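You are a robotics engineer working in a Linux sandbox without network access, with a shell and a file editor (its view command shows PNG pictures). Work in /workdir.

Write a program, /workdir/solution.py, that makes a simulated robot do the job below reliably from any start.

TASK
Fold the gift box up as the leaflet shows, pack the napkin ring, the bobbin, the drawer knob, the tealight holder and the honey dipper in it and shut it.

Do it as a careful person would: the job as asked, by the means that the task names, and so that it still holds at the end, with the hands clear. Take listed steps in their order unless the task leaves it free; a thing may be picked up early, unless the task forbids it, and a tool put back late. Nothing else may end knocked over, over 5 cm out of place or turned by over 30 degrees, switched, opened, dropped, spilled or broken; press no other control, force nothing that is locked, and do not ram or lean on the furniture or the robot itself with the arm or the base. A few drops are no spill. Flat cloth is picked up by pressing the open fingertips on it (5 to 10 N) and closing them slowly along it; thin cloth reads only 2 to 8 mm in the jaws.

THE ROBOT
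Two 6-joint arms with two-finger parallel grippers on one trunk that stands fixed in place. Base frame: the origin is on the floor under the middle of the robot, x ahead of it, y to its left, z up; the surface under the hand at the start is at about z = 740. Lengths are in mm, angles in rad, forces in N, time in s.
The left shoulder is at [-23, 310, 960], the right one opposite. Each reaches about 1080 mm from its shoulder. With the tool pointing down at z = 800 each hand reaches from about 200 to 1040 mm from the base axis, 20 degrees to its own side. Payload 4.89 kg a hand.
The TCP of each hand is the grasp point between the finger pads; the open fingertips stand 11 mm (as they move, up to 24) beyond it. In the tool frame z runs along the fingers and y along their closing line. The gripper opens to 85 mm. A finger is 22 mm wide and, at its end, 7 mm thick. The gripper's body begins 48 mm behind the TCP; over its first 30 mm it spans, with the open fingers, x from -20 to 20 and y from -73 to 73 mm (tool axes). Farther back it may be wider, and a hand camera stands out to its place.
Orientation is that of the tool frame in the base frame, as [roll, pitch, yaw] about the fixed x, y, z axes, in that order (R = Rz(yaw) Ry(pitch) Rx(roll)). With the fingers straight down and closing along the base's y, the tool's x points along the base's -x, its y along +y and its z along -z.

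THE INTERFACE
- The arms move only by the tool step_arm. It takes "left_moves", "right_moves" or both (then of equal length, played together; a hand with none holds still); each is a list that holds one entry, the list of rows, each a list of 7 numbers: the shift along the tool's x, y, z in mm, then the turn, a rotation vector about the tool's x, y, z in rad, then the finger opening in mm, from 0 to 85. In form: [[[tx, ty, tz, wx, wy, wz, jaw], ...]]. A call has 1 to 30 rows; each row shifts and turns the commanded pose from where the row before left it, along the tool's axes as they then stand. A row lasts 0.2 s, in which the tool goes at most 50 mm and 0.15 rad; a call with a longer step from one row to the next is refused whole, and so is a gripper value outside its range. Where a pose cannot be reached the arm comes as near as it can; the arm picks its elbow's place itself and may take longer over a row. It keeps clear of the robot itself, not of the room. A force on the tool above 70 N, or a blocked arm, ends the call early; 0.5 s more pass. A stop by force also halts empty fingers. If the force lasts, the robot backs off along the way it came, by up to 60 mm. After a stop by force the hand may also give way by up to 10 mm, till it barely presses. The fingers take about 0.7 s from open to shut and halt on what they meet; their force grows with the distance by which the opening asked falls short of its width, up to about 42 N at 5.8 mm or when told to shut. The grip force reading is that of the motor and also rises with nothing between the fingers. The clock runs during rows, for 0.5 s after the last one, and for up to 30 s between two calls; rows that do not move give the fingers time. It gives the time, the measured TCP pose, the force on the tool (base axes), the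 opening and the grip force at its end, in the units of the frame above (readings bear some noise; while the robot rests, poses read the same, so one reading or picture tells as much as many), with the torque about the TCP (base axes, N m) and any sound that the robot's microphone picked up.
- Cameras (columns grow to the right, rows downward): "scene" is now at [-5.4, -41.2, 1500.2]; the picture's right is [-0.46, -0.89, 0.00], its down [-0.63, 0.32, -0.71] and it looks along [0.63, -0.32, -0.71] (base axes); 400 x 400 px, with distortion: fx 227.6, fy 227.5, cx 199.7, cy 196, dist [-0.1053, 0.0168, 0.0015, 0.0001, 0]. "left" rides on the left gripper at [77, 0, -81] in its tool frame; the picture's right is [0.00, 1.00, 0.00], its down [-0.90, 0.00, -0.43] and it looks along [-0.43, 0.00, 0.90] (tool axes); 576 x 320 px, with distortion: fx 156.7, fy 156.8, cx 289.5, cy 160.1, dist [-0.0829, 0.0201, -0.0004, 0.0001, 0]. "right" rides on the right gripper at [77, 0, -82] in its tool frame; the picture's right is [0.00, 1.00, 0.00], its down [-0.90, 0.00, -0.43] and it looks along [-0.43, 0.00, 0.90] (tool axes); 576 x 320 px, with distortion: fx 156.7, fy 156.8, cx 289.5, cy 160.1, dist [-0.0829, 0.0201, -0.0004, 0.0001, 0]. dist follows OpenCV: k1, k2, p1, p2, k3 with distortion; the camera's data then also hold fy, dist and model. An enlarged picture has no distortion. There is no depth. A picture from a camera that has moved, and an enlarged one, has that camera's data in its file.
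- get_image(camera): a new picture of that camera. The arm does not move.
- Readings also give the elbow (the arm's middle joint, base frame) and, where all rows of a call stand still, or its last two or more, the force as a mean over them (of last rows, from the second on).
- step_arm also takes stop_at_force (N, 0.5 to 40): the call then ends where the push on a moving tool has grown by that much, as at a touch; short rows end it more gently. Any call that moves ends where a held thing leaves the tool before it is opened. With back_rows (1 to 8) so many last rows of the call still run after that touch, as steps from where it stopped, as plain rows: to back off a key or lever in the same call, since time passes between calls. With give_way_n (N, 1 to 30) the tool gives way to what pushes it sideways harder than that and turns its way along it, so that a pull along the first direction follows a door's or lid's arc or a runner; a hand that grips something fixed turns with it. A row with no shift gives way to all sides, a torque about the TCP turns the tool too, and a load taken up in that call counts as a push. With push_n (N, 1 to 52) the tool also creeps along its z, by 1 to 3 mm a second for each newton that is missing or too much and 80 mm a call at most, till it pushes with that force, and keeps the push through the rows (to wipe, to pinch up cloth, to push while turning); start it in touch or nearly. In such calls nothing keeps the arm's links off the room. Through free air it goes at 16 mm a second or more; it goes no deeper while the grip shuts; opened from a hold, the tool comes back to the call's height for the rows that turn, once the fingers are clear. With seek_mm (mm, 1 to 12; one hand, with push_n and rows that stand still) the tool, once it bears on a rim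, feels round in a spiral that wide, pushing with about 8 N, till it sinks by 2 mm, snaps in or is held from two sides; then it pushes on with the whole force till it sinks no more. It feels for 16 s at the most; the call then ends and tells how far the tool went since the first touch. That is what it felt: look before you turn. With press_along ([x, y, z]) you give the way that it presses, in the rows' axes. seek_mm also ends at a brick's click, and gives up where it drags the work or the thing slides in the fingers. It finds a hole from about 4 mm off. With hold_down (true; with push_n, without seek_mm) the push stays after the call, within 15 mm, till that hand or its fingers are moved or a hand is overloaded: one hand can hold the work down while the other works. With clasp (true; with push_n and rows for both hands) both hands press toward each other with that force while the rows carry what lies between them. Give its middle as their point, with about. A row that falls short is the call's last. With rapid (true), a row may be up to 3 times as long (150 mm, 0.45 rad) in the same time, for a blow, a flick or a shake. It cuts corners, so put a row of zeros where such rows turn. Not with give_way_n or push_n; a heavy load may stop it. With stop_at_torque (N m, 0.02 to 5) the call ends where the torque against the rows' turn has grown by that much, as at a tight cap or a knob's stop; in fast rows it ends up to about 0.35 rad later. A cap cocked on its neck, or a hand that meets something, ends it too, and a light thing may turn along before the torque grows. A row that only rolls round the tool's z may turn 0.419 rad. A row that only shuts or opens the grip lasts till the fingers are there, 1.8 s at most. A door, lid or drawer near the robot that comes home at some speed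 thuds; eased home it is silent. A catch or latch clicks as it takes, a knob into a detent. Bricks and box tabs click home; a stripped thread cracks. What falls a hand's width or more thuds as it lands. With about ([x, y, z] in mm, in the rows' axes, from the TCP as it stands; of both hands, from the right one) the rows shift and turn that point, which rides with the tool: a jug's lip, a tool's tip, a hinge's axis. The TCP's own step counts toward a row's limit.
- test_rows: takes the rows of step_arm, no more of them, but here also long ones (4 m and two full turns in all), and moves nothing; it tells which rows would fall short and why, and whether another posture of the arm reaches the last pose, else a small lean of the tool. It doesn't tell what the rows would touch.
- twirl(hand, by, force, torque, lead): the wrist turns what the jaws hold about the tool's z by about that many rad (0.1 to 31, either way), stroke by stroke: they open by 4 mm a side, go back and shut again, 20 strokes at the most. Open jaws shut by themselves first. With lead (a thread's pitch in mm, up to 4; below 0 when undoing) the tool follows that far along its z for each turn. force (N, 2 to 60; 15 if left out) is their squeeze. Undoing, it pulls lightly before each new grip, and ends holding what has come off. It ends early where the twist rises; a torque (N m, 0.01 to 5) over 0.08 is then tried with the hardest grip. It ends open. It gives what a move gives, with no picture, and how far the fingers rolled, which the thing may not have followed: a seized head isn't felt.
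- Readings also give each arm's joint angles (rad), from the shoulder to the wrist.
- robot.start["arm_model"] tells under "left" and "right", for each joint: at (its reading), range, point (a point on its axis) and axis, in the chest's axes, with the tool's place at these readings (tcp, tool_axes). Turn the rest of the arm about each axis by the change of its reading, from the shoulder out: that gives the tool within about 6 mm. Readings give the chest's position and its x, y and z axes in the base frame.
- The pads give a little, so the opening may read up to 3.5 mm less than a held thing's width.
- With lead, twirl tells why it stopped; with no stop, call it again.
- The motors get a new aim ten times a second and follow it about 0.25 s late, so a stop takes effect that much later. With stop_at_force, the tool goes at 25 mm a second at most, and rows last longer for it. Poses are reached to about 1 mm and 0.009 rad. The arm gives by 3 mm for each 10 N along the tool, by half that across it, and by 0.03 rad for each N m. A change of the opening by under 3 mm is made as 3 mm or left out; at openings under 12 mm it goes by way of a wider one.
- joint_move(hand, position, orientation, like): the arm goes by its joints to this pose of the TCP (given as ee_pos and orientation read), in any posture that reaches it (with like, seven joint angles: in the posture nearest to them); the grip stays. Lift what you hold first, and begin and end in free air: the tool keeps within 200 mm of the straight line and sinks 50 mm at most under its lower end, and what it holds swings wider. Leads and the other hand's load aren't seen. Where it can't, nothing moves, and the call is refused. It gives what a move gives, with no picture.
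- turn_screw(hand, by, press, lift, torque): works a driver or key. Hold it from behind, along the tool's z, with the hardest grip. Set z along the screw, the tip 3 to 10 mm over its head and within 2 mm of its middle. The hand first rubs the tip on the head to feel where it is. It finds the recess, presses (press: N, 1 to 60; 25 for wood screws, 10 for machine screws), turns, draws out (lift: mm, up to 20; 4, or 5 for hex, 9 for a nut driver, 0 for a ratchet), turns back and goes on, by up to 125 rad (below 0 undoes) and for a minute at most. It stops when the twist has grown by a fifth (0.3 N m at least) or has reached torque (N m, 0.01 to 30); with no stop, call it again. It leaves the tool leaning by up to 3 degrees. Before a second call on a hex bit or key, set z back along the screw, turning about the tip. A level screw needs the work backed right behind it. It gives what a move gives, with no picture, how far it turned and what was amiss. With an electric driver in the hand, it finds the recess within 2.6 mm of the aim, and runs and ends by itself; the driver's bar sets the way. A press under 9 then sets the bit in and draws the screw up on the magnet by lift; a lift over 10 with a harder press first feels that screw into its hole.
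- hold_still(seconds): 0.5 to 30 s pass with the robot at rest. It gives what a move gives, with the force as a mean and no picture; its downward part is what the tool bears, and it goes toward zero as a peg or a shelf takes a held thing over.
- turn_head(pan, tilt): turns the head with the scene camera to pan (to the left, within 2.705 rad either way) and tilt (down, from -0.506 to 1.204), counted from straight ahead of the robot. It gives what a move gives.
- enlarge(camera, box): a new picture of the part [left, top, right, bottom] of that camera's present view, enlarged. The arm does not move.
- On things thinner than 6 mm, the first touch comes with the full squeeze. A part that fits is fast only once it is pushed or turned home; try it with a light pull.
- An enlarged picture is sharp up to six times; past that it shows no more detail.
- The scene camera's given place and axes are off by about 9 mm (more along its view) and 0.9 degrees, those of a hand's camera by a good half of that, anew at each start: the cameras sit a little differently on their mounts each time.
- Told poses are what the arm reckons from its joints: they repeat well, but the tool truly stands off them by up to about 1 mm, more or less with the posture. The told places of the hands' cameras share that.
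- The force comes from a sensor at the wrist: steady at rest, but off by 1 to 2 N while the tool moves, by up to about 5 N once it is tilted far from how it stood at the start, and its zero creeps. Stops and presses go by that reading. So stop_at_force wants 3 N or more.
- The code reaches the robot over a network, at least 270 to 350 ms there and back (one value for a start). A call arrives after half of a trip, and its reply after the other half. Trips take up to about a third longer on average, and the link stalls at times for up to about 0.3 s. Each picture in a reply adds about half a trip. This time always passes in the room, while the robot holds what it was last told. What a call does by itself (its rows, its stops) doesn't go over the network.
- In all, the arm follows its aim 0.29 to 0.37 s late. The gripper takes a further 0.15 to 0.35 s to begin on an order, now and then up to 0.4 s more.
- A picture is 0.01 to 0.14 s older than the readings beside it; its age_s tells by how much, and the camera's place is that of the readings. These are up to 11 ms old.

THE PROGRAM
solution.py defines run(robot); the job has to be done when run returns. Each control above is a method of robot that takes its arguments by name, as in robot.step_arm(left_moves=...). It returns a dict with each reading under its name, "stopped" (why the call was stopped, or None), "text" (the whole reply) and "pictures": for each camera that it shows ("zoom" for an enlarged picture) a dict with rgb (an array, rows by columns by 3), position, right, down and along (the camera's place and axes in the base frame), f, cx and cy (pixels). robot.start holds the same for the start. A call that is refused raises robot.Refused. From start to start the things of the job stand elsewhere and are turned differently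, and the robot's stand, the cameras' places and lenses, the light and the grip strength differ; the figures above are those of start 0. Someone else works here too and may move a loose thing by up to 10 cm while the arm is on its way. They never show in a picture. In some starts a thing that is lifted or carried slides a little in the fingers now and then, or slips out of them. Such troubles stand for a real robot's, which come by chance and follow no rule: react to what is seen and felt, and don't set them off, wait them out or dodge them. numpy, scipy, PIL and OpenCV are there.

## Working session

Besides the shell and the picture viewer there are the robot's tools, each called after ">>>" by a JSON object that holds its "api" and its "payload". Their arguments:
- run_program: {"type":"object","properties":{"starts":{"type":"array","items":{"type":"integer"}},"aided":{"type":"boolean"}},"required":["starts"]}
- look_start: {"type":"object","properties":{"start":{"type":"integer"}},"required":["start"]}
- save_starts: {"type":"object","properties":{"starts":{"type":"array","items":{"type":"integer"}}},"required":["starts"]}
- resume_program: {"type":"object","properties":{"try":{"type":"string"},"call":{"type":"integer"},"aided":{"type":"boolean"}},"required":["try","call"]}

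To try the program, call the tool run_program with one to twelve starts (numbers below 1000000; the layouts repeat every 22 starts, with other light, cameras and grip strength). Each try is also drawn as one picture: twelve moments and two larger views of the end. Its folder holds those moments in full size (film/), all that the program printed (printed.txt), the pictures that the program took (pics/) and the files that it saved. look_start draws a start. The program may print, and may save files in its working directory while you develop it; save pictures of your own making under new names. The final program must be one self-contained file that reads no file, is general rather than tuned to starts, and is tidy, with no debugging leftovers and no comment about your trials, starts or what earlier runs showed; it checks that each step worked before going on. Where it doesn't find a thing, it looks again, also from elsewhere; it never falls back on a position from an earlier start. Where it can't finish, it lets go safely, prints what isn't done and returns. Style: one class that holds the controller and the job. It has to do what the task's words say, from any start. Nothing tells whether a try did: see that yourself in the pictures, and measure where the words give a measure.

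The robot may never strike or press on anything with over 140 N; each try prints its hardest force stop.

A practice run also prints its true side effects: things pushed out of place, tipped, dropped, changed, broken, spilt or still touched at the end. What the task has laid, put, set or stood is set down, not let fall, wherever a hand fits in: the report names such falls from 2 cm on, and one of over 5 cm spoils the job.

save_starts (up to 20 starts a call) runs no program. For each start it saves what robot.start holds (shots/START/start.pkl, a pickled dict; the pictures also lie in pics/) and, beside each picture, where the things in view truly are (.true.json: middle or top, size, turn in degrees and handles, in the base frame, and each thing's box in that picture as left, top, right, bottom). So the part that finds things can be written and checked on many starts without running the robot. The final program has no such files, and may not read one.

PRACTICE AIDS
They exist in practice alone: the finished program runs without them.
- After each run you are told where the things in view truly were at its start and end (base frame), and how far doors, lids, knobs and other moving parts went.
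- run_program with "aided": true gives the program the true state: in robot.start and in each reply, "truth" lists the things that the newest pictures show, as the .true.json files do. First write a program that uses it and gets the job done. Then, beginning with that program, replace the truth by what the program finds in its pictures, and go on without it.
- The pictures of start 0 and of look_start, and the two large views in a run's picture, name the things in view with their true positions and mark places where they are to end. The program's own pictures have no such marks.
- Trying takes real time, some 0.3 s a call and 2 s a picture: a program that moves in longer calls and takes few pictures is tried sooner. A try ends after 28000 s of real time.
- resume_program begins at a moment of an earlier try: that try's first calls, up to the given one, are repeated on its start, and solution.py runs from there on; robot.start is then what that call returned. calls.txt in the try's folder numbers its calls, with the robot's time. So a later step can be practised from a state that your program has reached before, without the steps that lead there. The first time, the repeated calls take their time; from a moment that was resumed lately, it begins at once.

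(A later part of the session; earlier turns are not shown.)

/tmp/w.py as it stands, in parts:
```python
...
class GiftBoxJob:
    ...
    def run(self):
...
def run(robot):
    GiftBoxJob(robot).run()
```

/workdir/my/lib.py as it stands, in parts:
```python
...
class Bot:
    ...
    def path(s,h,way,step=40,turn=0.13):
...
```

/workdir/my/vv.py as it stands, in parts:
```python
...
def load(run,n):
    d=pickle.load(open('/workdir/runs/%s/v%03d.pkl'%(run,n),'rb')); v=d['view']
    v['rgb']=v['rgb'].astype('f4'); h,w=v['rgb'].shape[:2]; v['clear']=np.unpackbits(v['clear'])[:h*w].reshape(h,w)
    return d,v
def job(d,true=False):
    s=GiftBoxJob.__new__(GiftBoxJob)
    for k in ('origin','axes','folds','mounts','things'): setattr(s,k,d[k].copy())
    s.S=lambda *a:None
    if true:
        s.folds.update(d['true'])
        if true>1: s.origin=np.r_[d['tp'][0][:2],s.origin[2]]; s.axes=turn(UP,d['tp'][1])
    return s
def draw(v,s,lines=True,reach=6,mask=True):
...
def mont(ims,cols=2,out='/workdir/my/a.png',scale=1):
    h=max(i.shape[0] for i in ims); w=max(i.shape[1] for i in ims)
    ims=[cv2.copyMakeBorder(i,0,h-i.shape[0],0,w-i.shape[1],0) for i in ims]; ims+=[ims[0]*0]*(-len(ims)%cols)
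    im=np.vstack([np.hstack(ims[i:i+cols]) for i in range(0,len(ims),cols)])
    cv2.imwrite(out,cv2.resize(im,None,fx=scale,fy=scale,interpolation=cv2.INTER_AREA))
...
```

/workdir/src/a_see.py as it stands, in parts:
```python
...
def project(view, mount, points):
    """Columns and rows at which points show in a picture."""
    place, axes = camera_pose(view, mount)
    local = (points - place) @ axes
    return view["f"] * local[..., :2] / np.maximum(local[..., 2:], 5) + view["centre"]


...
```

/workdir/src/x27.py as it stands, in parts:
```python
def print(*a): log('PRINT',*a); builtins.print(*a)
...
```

View /workdir/runs/090_start500020/film.png

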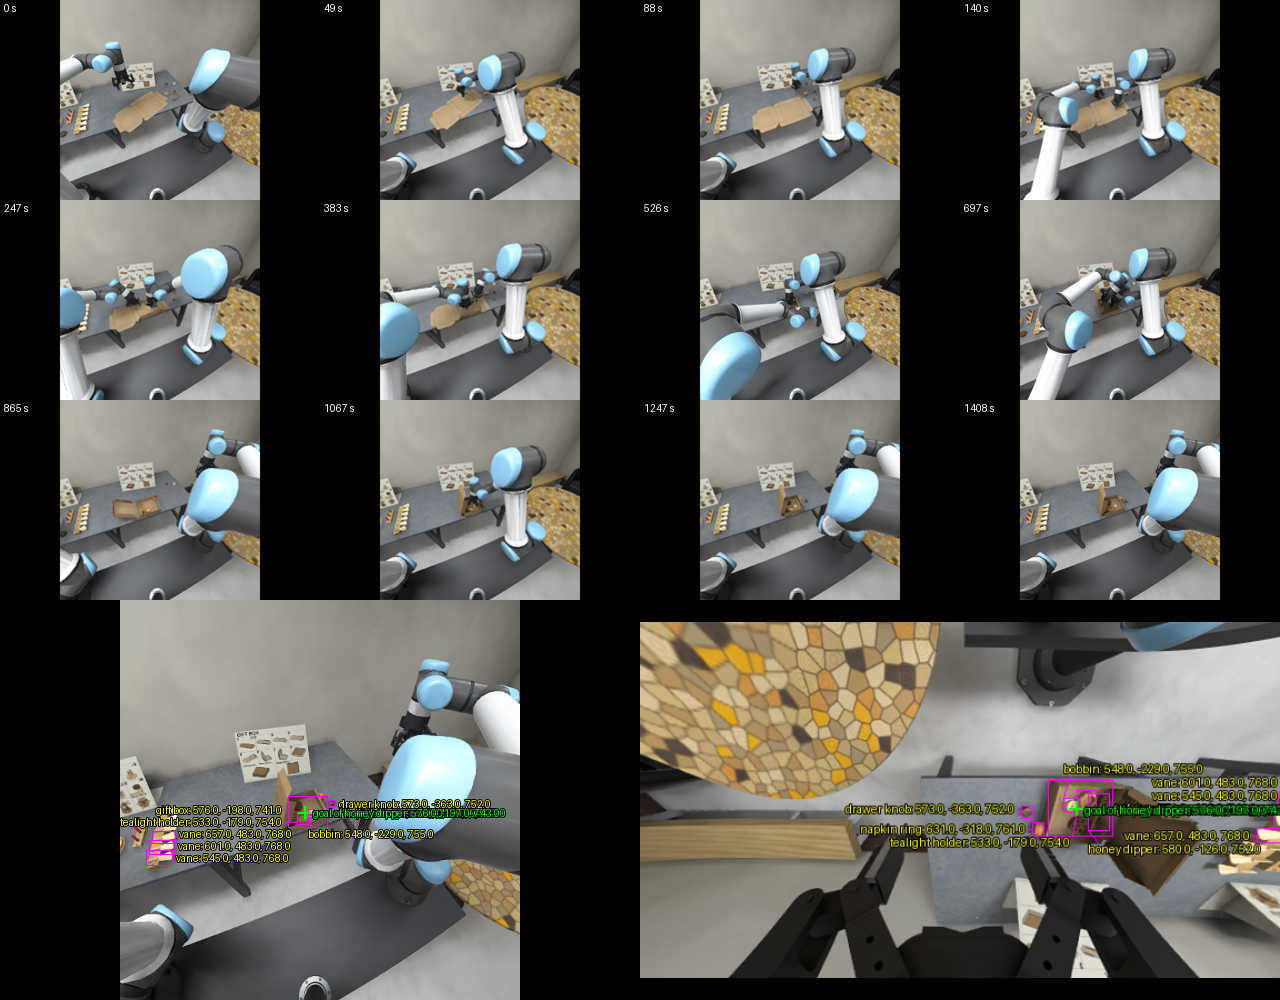

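```bash
cd /workdir/my; cat vv.py; for s in 20 21 23 24 26 27 28 30 31; do r=../runs/090_start5000$s; echo "## $s"; grep -A7 "PRINT DROPPED" $r/log.txt | grep -E "DROPPED|fit \[|found|things" | cut -c1-130 | head -12; done
```

```text
import sys,pickle,numpy as np,cv2
G={}
exec(''.join(open('/workdir/src/'+f).read() for f in ('a_head.py','a_see.py','b_motion.py','c_eyes.py','c_fold.py','d_move.py','e_job.py')),G)
globals().update(G)
def load(run,n):
    d=pickle.load(open('/workdir/runs/%s/v%03d.pkl'%(run,n),'rb')); v=d['view']
    v['rgb']=v['rgb'].astype('f4'); h,w=v['rgb'].shape[:2]; v['clear']=np.unpackbits(v['clear'])[:h*w].reshape(h,w)
    return d,v
def job(d,true=False):
    s=GiftBoxJob.__new__(GiftBoxJob)
    for k in ('origin','axes','folds','mounts','things'): setattr(s,k,d[k].copy())
    s.S=lambda *a:None
    if true:
        s.folds.update(d['true'])
        if true>1: s.origin=np.r_[d['tp'][0][:2],s.origin[2]]; s.axes=turn(UP,d['tp'][1])
    return s
def draw(v,s,lines=True,reach=6,mask=True):
    im=v['rgb'].copy()
    if mask: im[v['clear']==0]*=0.6
    im=np.ascontiguousarray(im.clip(0,255).astype('u1')[...,::-1]); m=s.mounts[v['camera']]; F=s.frames()
    if lines:
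        k,n,e,c=match_outline(v,m,F,reach); pn,pt,_=rim_points(); px=project(v,m,placed(F,pn[k],pt[k]))
        for name in PANELS: cv2.polylines(im,[np.round(project(v,m,outline_of(name,F))).clip(-3000,3000).astype('i4')],True,(255,160,0),1)
        for a,b in zip(px,e): cv2.circle(im,tuple(np.round(b).astype(int)),1,(0,255,0) if np.linalg.norm(a-b)<1.5 else (0,0,255),-1)
    return im
def mont(ims,cols=2,out='/workdir/my/a.png',scale=1):
    h=max(i.shape[0] for i in ims); w=max(i.shape[1] for i in ims)
    ims=[cv2.copyMakeBorder(i,0,h-i.shape[0],0,w-i.shape[1],0) for i in ims]; ims+=[ims[0]*0]*(-len(ims)%cols)
    im=np.vstack([np.hstack(ims[i:i+cols]) for i in range(0,len(ims),cols)])
    cv2.imwrite(out,cv2.resize(im,None,fx=scale,fy=scale,interpolation=cv2.INTER_AREA))
if __name__=='__main__':
    ims=[]; mode=sys.argv[1]; run=None
    for a in sys.argv[2:]:
        if '_' in a: run=a; continue
        d,v=load(run,int(a)); im=draw(v,job(d,mode.count('t')),'r' not in mode); cv2.putText(im,'%s %s'%(a,v['camera']),(4,14),0,.5,(0,255,255)); ims.append(im)
    mont(ims,2 if len(ims)<5 else 3,scale=1 if len(ims)<5 else .8)
## 20
PRINT DROPPED honey dipper 0.8 [  3.9 -14.6 108.8]
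   fit [282] ok [(217, 226)] [1.5 1.6 0.2] d[ 1.5 -1.5] 0.2 | LBE 92(84)
things [0.5] #284 732.9 d[ 1.4 -1.4] 0.2 
   found ('honey ', array([-2.7, -0.5]))
PRINT found honey dipper [14.5 20.5 13. ] [-2.7 -0.5  1. ] tilt 144
   fit [288] ok [(335, 338)] [1.6 1.7 0.2] d[-0.  -0.8] -0.0 lid -1(-1)+-3.2 BW 31(32)+-2.6 | LBE 92(84)
PRINT DROPPED napkin ring 0.7 [ 61.1 -99.4 108.8]
   fit [324] ok [(164, 178)] [1.7 1.7 0.2] d[ 0.3 -1.5] 0.1 | LBE 92(84)
things [] #326 818.4 d[ 0.3 -1.5] 0.1 
things [] #328 821.8 d[ 0.3 -1.5] 0.2 
things [] #330 825.8 d[ 0.3 -1.4] 0.2 
things [] #332 830.0 d[ 0.3 -1.5] 0.2 
## 21
PRINT DROPPED bobbin 1.0 [-30.  -48.  108.8]
   fit [297] ok [(158, 162)] [1.6 1.6 0.2] d[-1.  -1.9] 0.0 | LBE 91(85)
things [0.5] #299 797.0 d[-1.1 -1.9] 0.0 
   found ('bobbin', array([ 3.3, -0.2]))
PRINT found bobbin [-33.6 -53.6  13. ] [ 3.3 -0.2 -2. ] tilt 0
   fit [302] ok [(349, 354)] [1.8 1.8 0.2] d[-0.  -1.1] 0.1 BW 31(31)+-2.9 lid -3(-2)+-3.4 | LBE 91(85)
PRINT DROPPED drawer knob 0.9 [ 45.1 -74.7 110.8]
   fit [324] ok [(165, 166)] [1.6 1.8 0.2] d[-0.9 -1. ] 0.1 | LBE 91(85)
things [] #326 852.2 d[-0.9 -1. ] 0.1 
things [] #328 855.1 L [ 156.2 -259.6  257.5] F [0 1 0] j85 d[-0.9 -1. ] 0.1 
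things [] #330 858.3 d[-0.9 -1. ] 0.1 
things [] #332 861.6 L [ 220.5 -246.2  256.4] F [0 0 0] j85 d[-1. -1.] 0.1 
## 23
PRINT DROPPED honey dipper 1.0 [217.1  25.4 108.8]
things [0.7] #33 62.9 d[0.9 0.9] 0.0 
   found ('honey ', array([0.3, 0.5]))
PRINT found honey dipper [214.3  22.3  13. ] [0.3 0.5 2. ] tilt 36
   fit [37] ok [(319, 338)] [1.5 1.5 0.1] d[2.3 0.2] 0.0 RS 1(0)+-1.3 |
   fit [37] ok [(320, 339)] [1.5 1.5 0.1] d[2.3 0.2] 0.0 RS 1(0)+-1.3 |
PRINT DROPPED bobbin 0.7 [ -19.6 -128.4  108.8]
   fit [303] ok [(191, 200)] [1.6 1.8 0.2] d[ 1.2 -1.6] -0.1 | LW 119(98) LBE 92(84)
things [] #305 818.4 d[ 1.3 -1.6] -0.1 
things [] #307 821.3 L [ 169.  -205.2  257.6] F [0 0 0] j85 d[ 1.3 -1.6] -0.1 
things [] #309 824.3 d[ 1.3 -1.7] 0.0 
things [] #311 827.6 L [ 232.7 -185.   257.1] F [1 0 0] j85 d[ 1.3 -1.6] -0.1 
## 24
PRINT DROPPED honey dipper 0.7 [ 75.  -75.1 109.8]
   fit [285] ok [(212, 218)] [1.5 1.5 0.2] d[0.8 1. ] 0.2 | LBE 89(84)
things [] #287 785.0 d[0.9 1. ] 0.1 
things [] #289 787.6 L [ 147.1 -223.4  256.5] F [0 1 1] j85 d[0.8 1. ] 0.2 
things [] #291 790.6 d[0.9 1. ] 0.1 
things [] #293 793.9 L [ 211.6 -212.4  256.4] F [0 1 1] j85 d[0.8 1. ] 0.2 
things [] #295 797.2 L [ -11.6 -326.4  256.7] F [1 1 1] j85 d[0.8 1. ] 0.2 
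things [] #297 802.6 d[1.  0.8] 0.1 
## 26
PRINT DROPPED napkin ring 0.7 [-170.6 -414.   108.8]
things [1.9] #33 63.2 d[0.1 0.6] -0.1 
   found ('napkin', array([-1.,  1.]))
PRINT found napkin ring [-184. -398.   13.] [-1.  1. -9.] tilt 76
   fit [37] ok [(293, 312)] [1.5 1.5 0.1] d[-0.9 -1.3] -0.1 RS 0(-0)+-1.2 |
   fit [37] ok [(293, 312)] [1.5 1.5 0.1] d[-0.9 -1.3] -0.1 RS 0(-0)+-1.2 |
PRINT DROPPED tealight holder 0.7 [  4.6 -79.5 108.8]
   fit [303] ok [(148, 152)] [1.6 1.5 0.2] d[-0.6 -2.4] -0.1 | LBE 89(84)
things [1.1] #305 816.9 d[-0.6 -2.2] -0.0 
   found ('tealig', array([0.5, 1.5]))
PRINT found tealight holder [ 12.1 -18.6  13. ] [ 0.5  1.5 -2. ] tilt 180
   fit [308] ok [(345, 350)] [1.7 1.7 0.2] d[-0.1 -1.7] -0.1 BW 34(33)+-2.8 lid 2(4)+-3.4 | LBE 89(84)
## 27
PRINT DROPPED bobbin 1.0 [-30.  -45.1 111.2]
   fit [304] ok [(188, 192)] [1.6 1.8 0.2] d[ 0.  -0.5] 0.2 | LBE 93(86)
things [0.9] #306 811.1 d[ 0.1 -0.5] 0.2 
   found ('bobbin', array([ 3.5, -2.3]))
PRINT found bobbin [-28. -49.  13.] [ 3.5 -2.3 -2. ] tilt 0
   fit [309] ok [(385, 389)] [1.7 1.7 0.2] d[-0.3  0.8] -0.1 BW 27(26)+-2.6 lid 5(6)+-3.1 | LBE 93(86)
PRINT DROPPED drawer knob 0.7 [ 87.  -99.3 108.8]
   fit [337] ok [(199, 212)] [1.5 1.6 0.2] d[0.6 0.3] 0.1 | LBE 93(86)
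things [] #339 876.4 d[0.6 0.3] 0.1 
things [] #341 880.0 L [ 156.3 -217.9  258.8] F [0 0 2] j85 d[0.6 0.3] 0.1 
things [] #343 883.9 d[0.6 0.3] 0.1 
things [] #345 887.2 L [ 219.9 -203.1  258. ] F [-1  0  2] j85 d[0.7 0.3] 0.1 
## 28
PRINT DROPPED honey dipper 1.0 [ -1.3  67.4 109.5]
   fit [291] ok [(198, 201)] [1.5 1.5 0.2] d[-2.7 -1.6] -0.1 | LBE 89(84) LS 93(89)
things [0.7] #293 778.0 d[-2.8 -1.8] -0.0 
   found ('honey ', array([1.1, 2.5]))
PRINT found honey dipper [-5.2 67.8 13. ] [ 1.1  2.5 -1. ] tilt 0
   fit [296] ok [(339, 343)] [1.7 1.7 0.2] d[-0.2 -1.2] 0.3 lid 5(6)+-3.3 BW 34(34)+-2.8 | LBE 89(84) LS 93(89)
PRINT DROPPED bobbin 0.8 [  21.5 -116.9  109.6]
   fit [346] ok [(144, 153)] [1.7 1.6 0.2] d[-2.2 -2.8] -0.3 | LBE 89(84) LS 93(89)
things [] #348 892.3 d[-2.2 -2.8] -0.3 
things [] #350 895.0 L [ 149.5 -215.2  257.8] F [-1  0  0] j85 d[-2.2 -2.8] -0.2 
things [] #352 898.0 d[-2.3 -2.8] -0.2 
things [] #354 901.4 L [ 213.3 -201.8  257.9] F [-1  0  1] j85 d[-2.2 -2.8] -0.2 
## 30
PRINT DROPPED tealight holder 1.0 [-47.7   6.1 110.8]
   fit [296] FAILED [(96, 213)] [1.8 2.2 0.4] d[-13.2 -69.9] -0.3 | LBE 90(84)
   fit [298] ok [(294, 419)] [1.8 1.8 0.2] d[-0.4 -2.9] 0.1 lid -3(-2)+-3.2 BW 33(32)+-2.6 | LBE 90(84)
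things [4.3] #300 789.2 d[-0.4 -2.9] 0.1 BW=32
things [4.3] #302 792.4 L [ 178.3 -162.8  257.9] F [-1  1  0] j85 d[-0.4 -3. ] 0.1 
things [4.3] #304 796.2 d[-0.5 -2.9] 0.1 
## 31
PRINT DROPPED tealight holder 1.0 [-42.    6.  108.8]
   fit [243] ok [(168, 182)] [1.7 1.7 0.2] d[0.2 0.5] 0.0 | LBE 90(84)
things [0.8] #245 644.5 d[0.1 0.5] 0.1 
   found ('tealig', array([ 1.6, -3. ]))
PRINT found tealight holder [-40.7   3.3  13. ] [ 1.6 -3.  -1. ] tilt 0
   fit [249] ok [(318, 322)] [1.6 1.8 0.2] d[0.3 0.3] -0.2 BW 35(35)+-2.6 lid -1(-1)+-3.2 | LBE 90(84)
PRINT DROPPED bobbin 0.8 [  -5.9 -128.4  106.9]
   fit [289] ok [(174, 197)] [1.5 1.6 0.2] d[0.6 0.4] 0.1 | LBE 90(84)
things [] #291 739.0 d[0.5 0.4] 0.2 
things [] #293 742.5 d[0.6 0.4] 0.1 
things [] #295 746.7 d[0.6 0.4] 0.1 
things [5.4] #297 750.2 d[0.6 0.4] 0.1 
```

```bash
cd /workdir/my; cat > crop.py <<'EOF'
from vv import *
ims=[]; run=None
for a in sys.argv[1:]:
    if '_' in a: run=a; continue
    d,v=load(run,int(a)); s=job(d,2); im=draw(v,s,False,mask=False)
    c=project(v,s.mounts[v['camera']],s.origin+[0,0,20]); r=v['f']*175/np.linalg.norm(v['place']-s.origin)
    M=np.array([[200/r,0,200-c[0]*200/r],[0,200/r,200-c[1]*200/r]]); im=cv2.warpAffine(im,M,(400,400),flags=cv2.INTER_CUBIC)
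    cv2.putText(im,'%s %s'%(run[-2:],a),(4,14),0,.5,(0,255,255)); ims.append(im)
print(v['rgb'].shape,v['f'])
mont(ims,4)
EOF
P=090_start5000; python3 crop.py ${P}20 324 ${P}21 324 ${P}23 303 ${P}24 285 ${P}26 303 ${P}27 337 ${P}28 346 ${P}30 298 ${P}31 289 ${P}20 326 ${P}23 305 ${P}31 291
```

```text
(320, 576, 3) 182.1
```

View /workdir/my/a.png

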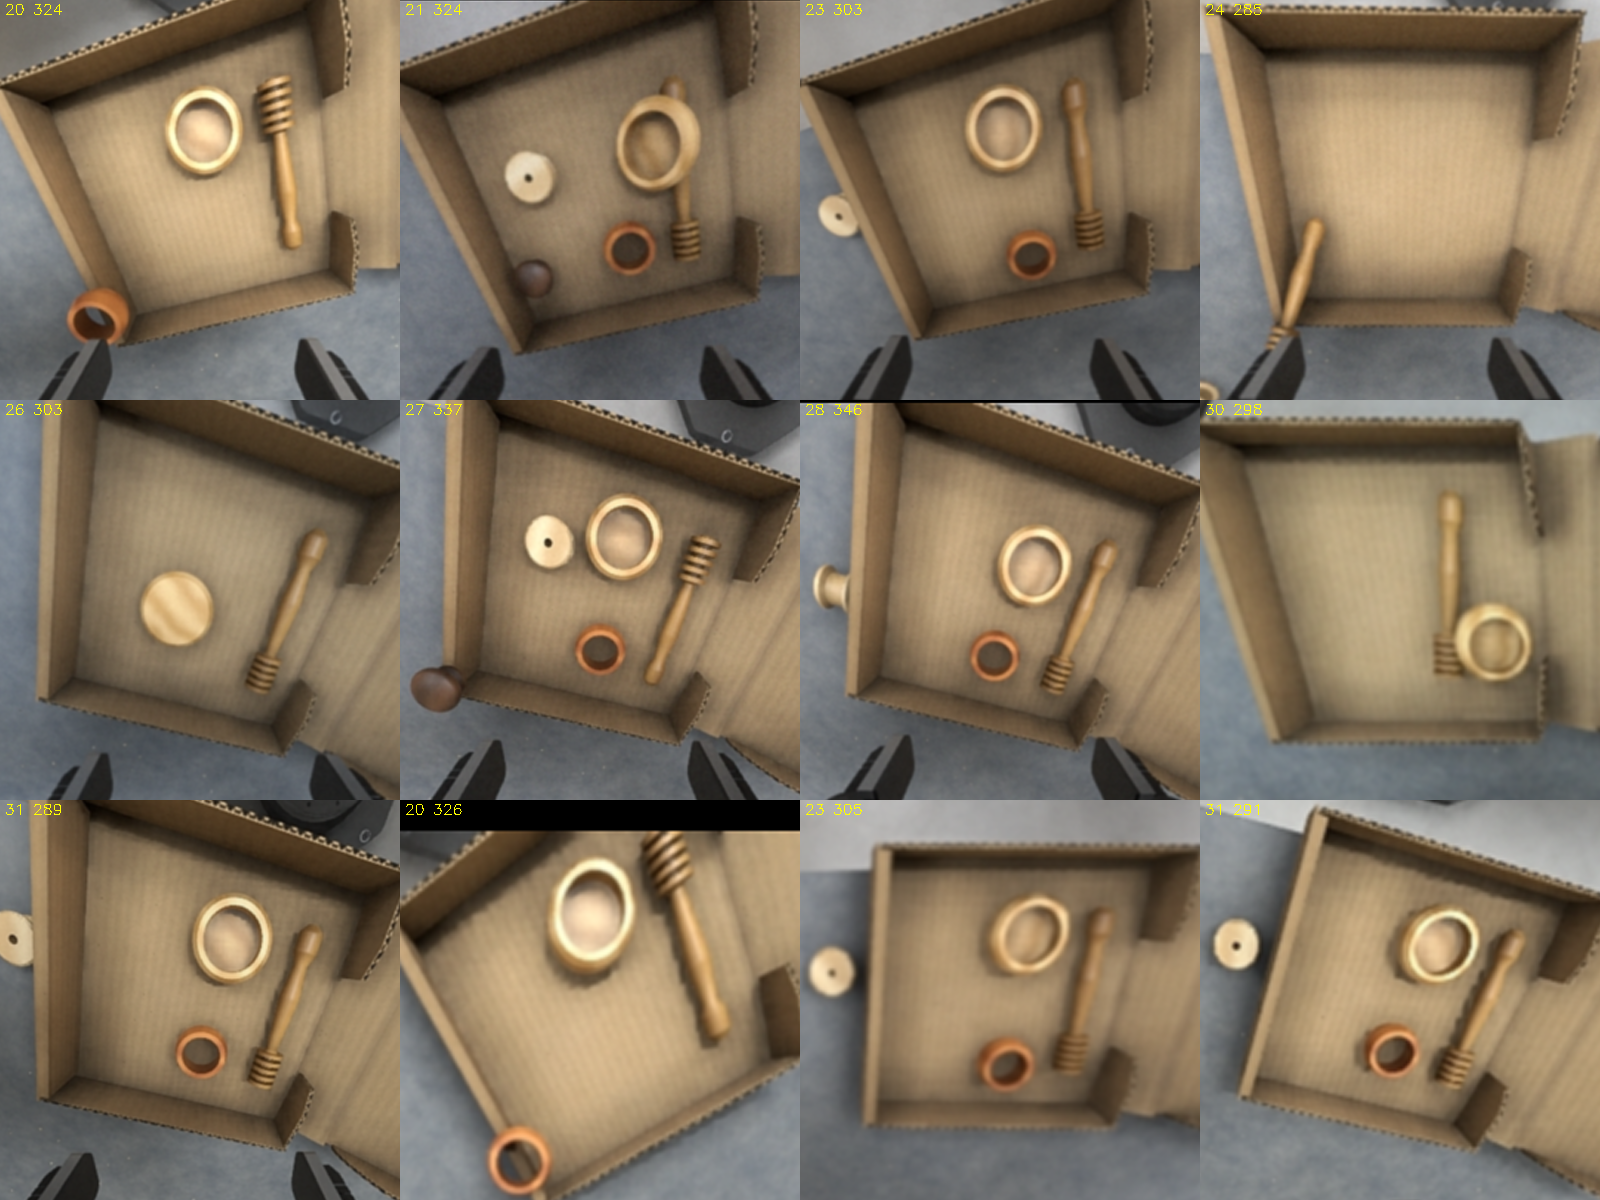

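```bash
cd /workdir/my; cat > jumps.py <<'EOF'
import pickle,glob,sys,re,os,numpy as np
N=('honey dipper','tealight holder','napkin ring','bobbin','drawer knob')
tot=0
for r in sorted(glob.glob('/workdir/runs/*_start*')):
    if int(os.path.basename(r)[:3])<int(sys.argv[1]): continue
    fs=sorted(glob.glob(r+'/v*.pkl'))
    if not fs or int(fs[0][-7:-4])>5: continue
    log=open(r+'/log.txt').read()
    ev=[(m[1],int(m[2])) for m in re.finditer(r'^refind ([a-z ]+) [^#]*#(\d+)',log,re.M)]
    last={}; out=[]
    for f in fs:
        n=int(f[-7:-4]); T=pickle.load(open(f,'rb'))['truth']
        if n>60 and '== right side' in log and False: break
        for k in N+('gift box',):
            if k in T:
                c=np.array(T[k]['centre'])
                if k in last and np.linalg.norm(c-last[k][0])>8:
                    handled=any(e==k and last[k][1]-25<=m<=n for e,m in ev)
                    inbox='gift box' in T and np.linalg.norm((c-np.array(T['gift box']['centre']))[:2])<110
                    if k=='gift box':
                        if n<24: out.append((k,last[k][1],n,(c-last[k][0]).round()))
                    elif not handled and not inbox: out.append((k,last[k][1],n,(c-last[k][0]).round()))
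                if k not in last or np.linalg.norm(c-last[k][0])>0.5 or True: last[k]=(c,n if k not in last or np.linalg.norm(c-last[k][0])>0.5 else last[k][1])
    if last: tot+=1
    if out: print(os.path.basename(r),out)
print(tot)
EOF
python3 jumps.py 60 2>&1 | cut -c1-260 | tail -40; grep -n "SHOVED\|faults" ../runs/090_start500021/log.txt ../runs/090_start500030/log.txt; grep -c . /dev/null; grep -l "left the tool" ../runs/08[5-9]*/log.txt ../runs/090*/log.txt
```

```text
Traceback (most recent call last):
  File "/workdir/my/jumps.py", line 12, in <module>
    n=int(f[-7:-4]); T=pickle.load(open(f,'rb'))['truth']
                       ~~~~~~~~~~~~~~~~~~~~~~~~~^^^^^^^^^
KeyError: 'truth'
../runs/090_start500021/log.txt:1:PRINT faults {'tealight holder': True} {'bobbin'} {'bobbin': 1.0, 'drawer knob': 0.9}
../runs/090_start500021/log.txt:187:PRINT SHOVED [-20.6 -47.3   0. ] blind
../runs/090_start500030/log.txt:1:PRINT faults {'tealight holder': True} {'drawer knob'} {'tealight holder': 1.0, 'drawer knob': 0.8}
../runs/090_start500030/log.txt:201:PRINT SHOVED [-16.5 -74.7   0. ] blind
0
../runs/086_start40/log.txt
../runs/086_start41/log.txt
../runs/086_start43/log.txt
../runs/086_start44/log.txt
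../runs/086_start51/log.txt
../runs/087_start48/log.txt
../runs/087_start49/log.txt
../runs/087_start50/log.txt
../runs/087_start53/log.txt
../runs/087_start59/log.txt
../runs/089_start114/log.txt
../runs/090_start500020/log.txt
../runs/090_start500023/log.txt
../runs/090_start500024/log.txt
```

```bash
cd /workdir/my; sed -i "s/pickle.load(open(f,'rb'))\['truth'\]/pickle.load(open(f,'rb')).get('truth',{})/" jumps.py; python3 jumps.py 60 2>&1 | cut -c1-230 | tail -40; for f in ../runs/08[5-9]*/log.txt ../runs/090*/log.txt; do awk -v f=$f '/^== /{m=$0} /left the tool/{print substr(f,9,16), substr(m,1,24), $2, $6,$7,$8}' $f; done | head -30
```

```text
079_start24 [('drawer knob', 1, 269, array([-93.,  29.,   0.]))]
090_start500022 [('drawer knob', 1, 31, array([-9., -1., -2.]))]
101
086_start40/log. == front wall  #147 t=39 457.0 14 (right hand):
086_start41/log. == shut  #296 t=754 cpu= 785.1 4 (left hand):
086_start43/log. == shut  #283 t=752 cpu= 787.6 3 (left hand):
086_start44/log. == front wall  #116 t=31 380.8 14 (right hand):
086_start51/log. == napkin ring  #268 t=7 732.0 6 (left hand):
087_start48/log. == shut  #310 t=770 cpu= 802.1 3 (left hand):
087_start49/log. == shut  #295 t=800 cpu= 837.4 4 (left hand):
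087_start50/log. == shut  #305 t=814 cpu= 848.4 3 (left hand):
087_start53/log. == front wall  #112 t=29 352.0 14 (right hand):
087_start59/log. == shut  #282 t=746 cpu= 778.1 3 (left hand):
089_start114/log == shut  #398 t=973 cpu= 1079.0 3 (left hand):
090_start500020/ == shut  #384 t=950 cpu= 981.7 4 (left hand):
090_start500020/ == shut  #384 t=950 cpu= 993.0 2 (left hand):
090_start500023/ == front wall  #142 t=37 444.6 14 (right hand):
090_start500023/ == back wall  #239 t=660 684.6 5 (left hand):
090_start500024/ == front wall  #157 t=43 499.6 14 (left hand):
```

```bash
cd /workdir/runs; grep -A14 "^== napkin ring" 086_start51/log.txt | cut -c1-200; echo; grep -n "drawer" 079_start24/log.txt | cut -c1-200; grep -n "^== " 079_start24/log.txt | tail -8; cat > /tmp/k.py <<'EOF'
import pickle,glob
l=None
for f in sorted(glob.glob('/workdir/runs/079_start24/v*.pkl')):
    T=pickle.load(open(f,'rb')).get('truth',{}); c=T.get('drawer knob',{}).get('centre')
    if c!=l: print(f[-7:-4],c); l=c
EOF
python3 /tmp/k.py
```

```text
== napkin ring  #268 t=721 cpu=33
refind napkin ring 0.8 [1.3457992336156197] #270 725.2 L [ 303.8 -348.6  104.6] F [-1  0 -3] j68 d[-0.1 -0.7] 0.2 
   ! 732.0 stopped in row 6 (left hand): the held thing left the tool; the commanded pose is now the measured one
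lifted   #275 734.5 L [ 303.4 -349.5  109.6] F [-1  0 -2] j0 d[-0.1 -0.7] 0.2 
things [1.] #277 737.2 L [ 338.2 -197.5  225.4] F [-1  0 -2] j85 d[-0.1 -0.7] 0.2 
   found ('napkin', array([-0.2, -0.5]))
PRINT Trying again: no hand can take the napkin ring to its place.
   fit [280] ok [(353, 356)] [1.7 1.7 0.2] d[0.7 0.1] -0.2 lid 2(3)+-3.2 BW 34(33)+-2.6 | LBE 91(85)
== napkin ring  #280 t=743 cpu=36
PRINT Trying again: no hand can take the napkin ring to its place.
   fit [283] ok [(354, 355)] [1.7 1.7 0.2] d[0.8 0.3] -0.2 lid 2(3)+-3.2 BW 34(33)+-2.6 | LBE 91(85)
moves [('drag', array([-8.3, -8.3,  0. ]))] #283 747.3 d[0.8 0.3] -0.2 
   fit [285, 286] ok [(143, 144), (200, 202)] [1.3 1.4 0.2] d[-1.3  0.5] 0.1 | LBE 91(85)
TRAVELOFF left [ 0.1  0.3 -5.3] #291 762.2 d[ 3.  -0.5] -0.9 
   fit [292] ok [(368, 374)] [1.7 1.6 0.2] d[0.7 0.6] -0.2 lid 2(3)+-3.3 BW 33(33)+-2.7 | LBE 91(85)
moves [] #292 762.2 d[0.7 0.6] -0.2 
== napkin ring  #292 t=762 cpu=37
PRINT Trying again: no hand can take the napkin ring to its place.
   fit [295] ok [(360, 362)] [1.7 1.7 0.2] d[0.4 0.1] -0.2 lid 2(3)+-3.1 BW 33(33)+-2.6 | LBE 91(85)
== napkin ring  #295 t=767 cpu=38
PRINT Trying again: no hand can take the napkin ring to its place.
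   fit [298] ok [(355, 358)] [1.7 1.7 0.2] d[0.7 0.3] -0.2 lid 1(3)+-3.1 BW 34(33)+-2.6 | LBE 91(85)
moves [] #298 771.5 d[0.7 0.3] -0.2 
== napkin ring  #298 t=772 cpu=39
PRINT Trying again: no hand can take the napkin ring to its place.
   fit [301] ok [(363, 366)] [1.7 1.7 0.2] d[0.5 0.1] -0.2 lid 2(3)+-3.1 BW 34(33)+-2.6 | LBE 91(85)
== napkin ring  #301 t=776 cpu=40
PRINT Trying again: no hand can take the napkin ring to its place.
   fit [304] ok [(363, 364)] [1.7 1.7 0.2] d[0.4 0.4] -0.2 lid 1(3)+-3.1 BW 34(33)+-2.6 | LBE 91(85)
== napkin ring  #304 t=781 cpu=40
PRINT Trying again: no hand can take the napkin ring to its place.
PRINT Not done: napkin ring; bobbin; drawer knob; shut
== end  #306 t=786 cpu=41
final    #307 786.5 d[0.6 0.6] -0.2 lid=3 LW=97 BW=33 flap=67 RW=97 LBE=85 RBE=84 LFE=90 LS=90 RS=89 FW=89 WT=88 IW=91 RFE=90

4:   found ('honey ', array([ 0.6, -1.1])) ('tealig', array([-0.1, -0.6])) ('napkin', array([ 2. , -2.5])) ('bobbin', array([ 1.8, -1.2])) ('drawer', array([ 2.2, -0.5]))
304:PRINT Not done: bobbin; drawer knob; shut
169:== left lid wing  #229 t=627 cpu=29
180:== back wall  #243 t=671 cpu=31
192:== honey dipper  #256 t=712 cpu=34
203:== honey dipper  #271 t=747 cpu=36
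209:== tealight holder  #282 t=772 cpu=38
215:== napkin ring  #293 t=803 cpu=39
222:== bobbin  #306 t=834 cpu=42
305:== end  #404 t=1003 cpu=59
001 [887.0, 256.0, 752.0]
269 [794.0, 285.0, 752.0]
```

```bash
cd /workdir/runs; sed -n 192,232p 079_start24/log.txt | cut -c1-200; sed -n 1,60p 079_start24/printed.txt | cut -c1-200; cat > /tmp/k.py <<'EOF'
import pickle,glob
l=None
for f in sorted(glob.glob('/workdir/runs/079_start24/v*.pkl')):
    n=int(f[-7:-4])
    if 225<n<282:
        T=pickle.load(open(f,'rb')).get('truth',{}); print(n,[(T[k]['centre'],T[k].get('yaw'),T[k].get('tilt')) for k in ('drawer knob','honey dipper')])
EOF
python3 /tmp/k.py
```

```text
== honey dipper  #256 t=712 cpu=34
TRAVELOFF left [-2.1  0.2 -1.4] #257 716.2 L [ 182.5 -352.2  111.1] F [ 1 -1  1] j47 d[ 0.5 -0.2] -0.2 
refind honey dipper 4.1 [0.7688675283227214] #258 716.2 L [ 182.5 -352.2  111.1] F [ 1 -1  1] j47 d[ 0.5 -0.2] -0.2 
refind honey dipper 1.7 [0.5304707087058996] #260 719.0 L [ 178.2 -353.5  110.6] F [ 1 -2  1] j47 d[ 0.5 -0.2] -0.2 
lifted   #263 726.7 L [ 178.3 -353.4  111.3] F [ 1 -2  1] j14 d[ 0.5 -0.2] -0.2 
down     #266 736.4 L [ 8.3 60.2 30.9] F [ 0  2 -1] j14 d[-119.3  191. ] -25.8 BW=32
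   fit [269] FAILED [(0, 169)] [40. 40.  8.] d[-119.3  191.1] -25.8 | LBE 91(84)
   fit [271] FAILED [(0, 387)] [40. 40.  8.] d[-119.3  191. ] -25.8 BW 33(32)+-8.0 lid 7(5)+-8.0 | LBE 91(84)
   fit [271] ok [(200, 215)] [1.6 1.8 0.2] d[ 1.7 -0.3] -0.3 BW 28(32)+-2.6 lid 11(5)+-3.5 | LBE 91(84)
set honey dipper [ 164.9 -130.4   -3. ] #271 746.8 d[ 1.7 -0.3] -0.3 
NOT YET  #271 746.8 d[ 1.7 -0.3] -0.3 
== honey dipper  #271 t=747 cpu=36
refind honey dipper 1.5 [0.7461813304652449] #273 750.7 L [158.1 -69.8 107.1] F [0 0 0] j47 d[ 1.7 -0.3] -0.3 
lifted   #276 758.2 L [158.2 -69.8 109.3] F [ 0  0 -1] j14 d[ 1.1 -0.3] -0.6 
down     #279 766.3 L [-0.2 66.7 30.2] F [0 0 0] j14 d[ 1.1 -0.3] -0.6 
   fit [282] ok [(167, 171)] [1.5 1.5 0.2] d[1.3 0.2] -0.1 | LBE 91(84) BW 28(32) lid 11(5)
set honey dipper [-1.7  0.9 -3. ] #282 772.3 L [ 53.8   0.8 153. ] F [ 0  0 -1] j85 d[1.3 0.2] -0.1 
== tealight holder  #282 t=772 cpu=38
refind tealight holder 0.2 [0.2996119848772937] #284 777.3 L [ 562.8 -210.7   99.3] F [0 0 1] j79 d[1.5 0.5] 0.2 
lifted   #287 784.5 L [ 563.4 -210.6  110.5] F [0 0 0] j54 d[1.5 0.5] 0.2 
down     #290 794.0 L [-38.6  14.6  28.1] F [-1  1 -1] j54 d[ 0.6 -0.6] -0.7 tilt7 
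   fit [293] ok [(148, 154)] [1.5 1.6 0.2] d[-2.   1.5] -0.2 | LBE 91(84) BW 28(32) lid 11(5)
set tealight holder [ 0.5 -0.4 -3. ] #293 802.6 R [ 49.7   1.6 153.1] F [0 0 0] j85 d[-2.   1.5] -0.2 
== napkin ring  #293 t=803 cpu=39
refind napkin ring 4.3 [0.6609241137576514] #295 809.8 L [ 411.8 -344.7  100.5] F [0 0 0] j68 d[-1.8  1.9] 0.1 
refind napkin ring 1.1 [0.4523324407808224] #297 812.6 L [ 410.5 -339.8  100.9] F [0 0 0] j68 d[-1.8  1.9] 0.1 
lifted   #300 819.9 L [ 410.4 -339.9  107.8] F [ 0  0 -1] j44 d[-1.8  1.9] 0.1 
down     #303 828.8 L [42.4 11.5 28.9] F [0 0 0] j44 d[-2.   1.5] -0.2 
   fit [306] ok [(160, 163)] [1.6 1.8 0.2] d[-0.3 -0.8] -0.1 | LBE 91(84) BW 28(32) lid 11(5)
set napkin ring [ 0.6 -0.9 -3. ] #306 834.4 L [ 53.7 -15.7 153.2] F [0 1 0] j85 d[-0.3 -0.8] -0.1 
== bobbin  #306 t=834 cpu=42
refind bobbin 1.7 [0.3945338441404525] #308 839.2 L [ 333.9 -367.4  103.1] F [0 0 0] j57 d[-0.1 -0.7] -0.2 
lifted   #311 846.9 L [ 334.4 -366.9  108.2] F [ 0  0 -1] j32 d[-0.1 -0.7] -0.2 
down     #314 855.6 L [-29.6 -48.1  26. ] F [0 0 0] j32 d[-0.8 -1.3] -0.5 tilt4 
   ! 859.2 heard: thud
   fit [317] FAILED [(0, 169)] [40. 40.  8.] d[  72.8 -110.1] -118.8 | LBE 91(84) BW 28(32) lid 11(5)
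   fit [319] FAILED [(0, 392)] [40. 40.  8.] d[  72.8 -110.1] -118.8 BW 28(32)+-8.0 lid 11(5)+-8.0 | LBE 91(84)
   fit [321] FAILED [(0, 402)] [40. 40.  8.] d[  72.8 -110.1] -118.8 BW 28(32)+-8.0 lid 11(5)+-8.0 | LBE 91(84)
   fit [323] FAILED [(22, 417)] [14.9 20.2  2.3] d[  72.8 -110.1] -118.8 BW 28(32)+-5.6 lid 11(5)+-6.7 | LBE 91(84)
   fit [325] FAILED [(60, 362)] [2.1 2.7 0.8] d[  72.8 -110.1] -118.8 BW 28(32)+-8.0 lid 11(5)+-8.0 | LBE 91(84)
   fit [325] FAILED [(11, 290)] [15.5 10.7  6.8] d[215.3 552.6] -154.8 BW 28(32)+-7.7 lid 11(5)+-8.0 | LBE 91(84)
Trying again: the two hands find no room to work together.
Trying again: the two hands find no room to work together.
Trying again: the two hands find no room to work together.
Trying again: the box is not to be seen.
Trying again: the box is not to be seen.
Trying again: the box is not to be seen.
Trying again: the box is not to be seen.
Trying again: the box is not to be seen.
Trying again: the box is not to be seen.
Trying again: the box is not to be seen.
Not done: bobbin; drawer knob; shut
229 [([887.0, 256.0, 752.0], 56.0, 0), ([987.0, 150.0, 751.0], -140.0, 0)]
231 [([887.0, 256.0, 752.0], 56.0, 0), ([987.0, 150.0, 751.0], -140.0, 0)]
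232 [([887.0, 256.0, 752.0], 56.0, 0), ([987.0, 150.0, 751.0], -140.0, 0)]
243 [([887.0, 256.0, 752.0], 56.0, 0), ([987.0, 150.0, 751.0], -140.0, 0)]
245 [([887.0, 256.0, 752.0], 56.0, 0), ([987.0, 150.0, 751.0], -140.0, 0)]
246 [([887.0, 256.0, 752.0], 56.0, 0), ([987.0, 150.0, 751.0], -140.0, 0)]
256 [([887.0, 256.0, 752.0], 56.0, 0), ([987.0, 150.0, 751.0], -140.0, 0)]
258 [([887.0, 256.0, 752.0], 56.0, 0), ([987.0, 150.0, 751.0], -140.0, 0)]
260 [([887.0, 256.0, 752.0], 56.0, 0), ([987.0, 150.0, 751.0], -140.0, 0)]
269 [([794.0, 285.0, 752.0], -5.0, 0), ([554.0, 308.0, 751.0], 45.0, 0)]
271 [([794.0, 285.0, 752.0], -5.0, 0), ([554.0, 308.0, 751.0], 45.0, 0)]
273 [([794.0, 285.0, 752.0], -5.0, 0), ([554.0, 308.0, 751.0], 45.0, 0)]
```

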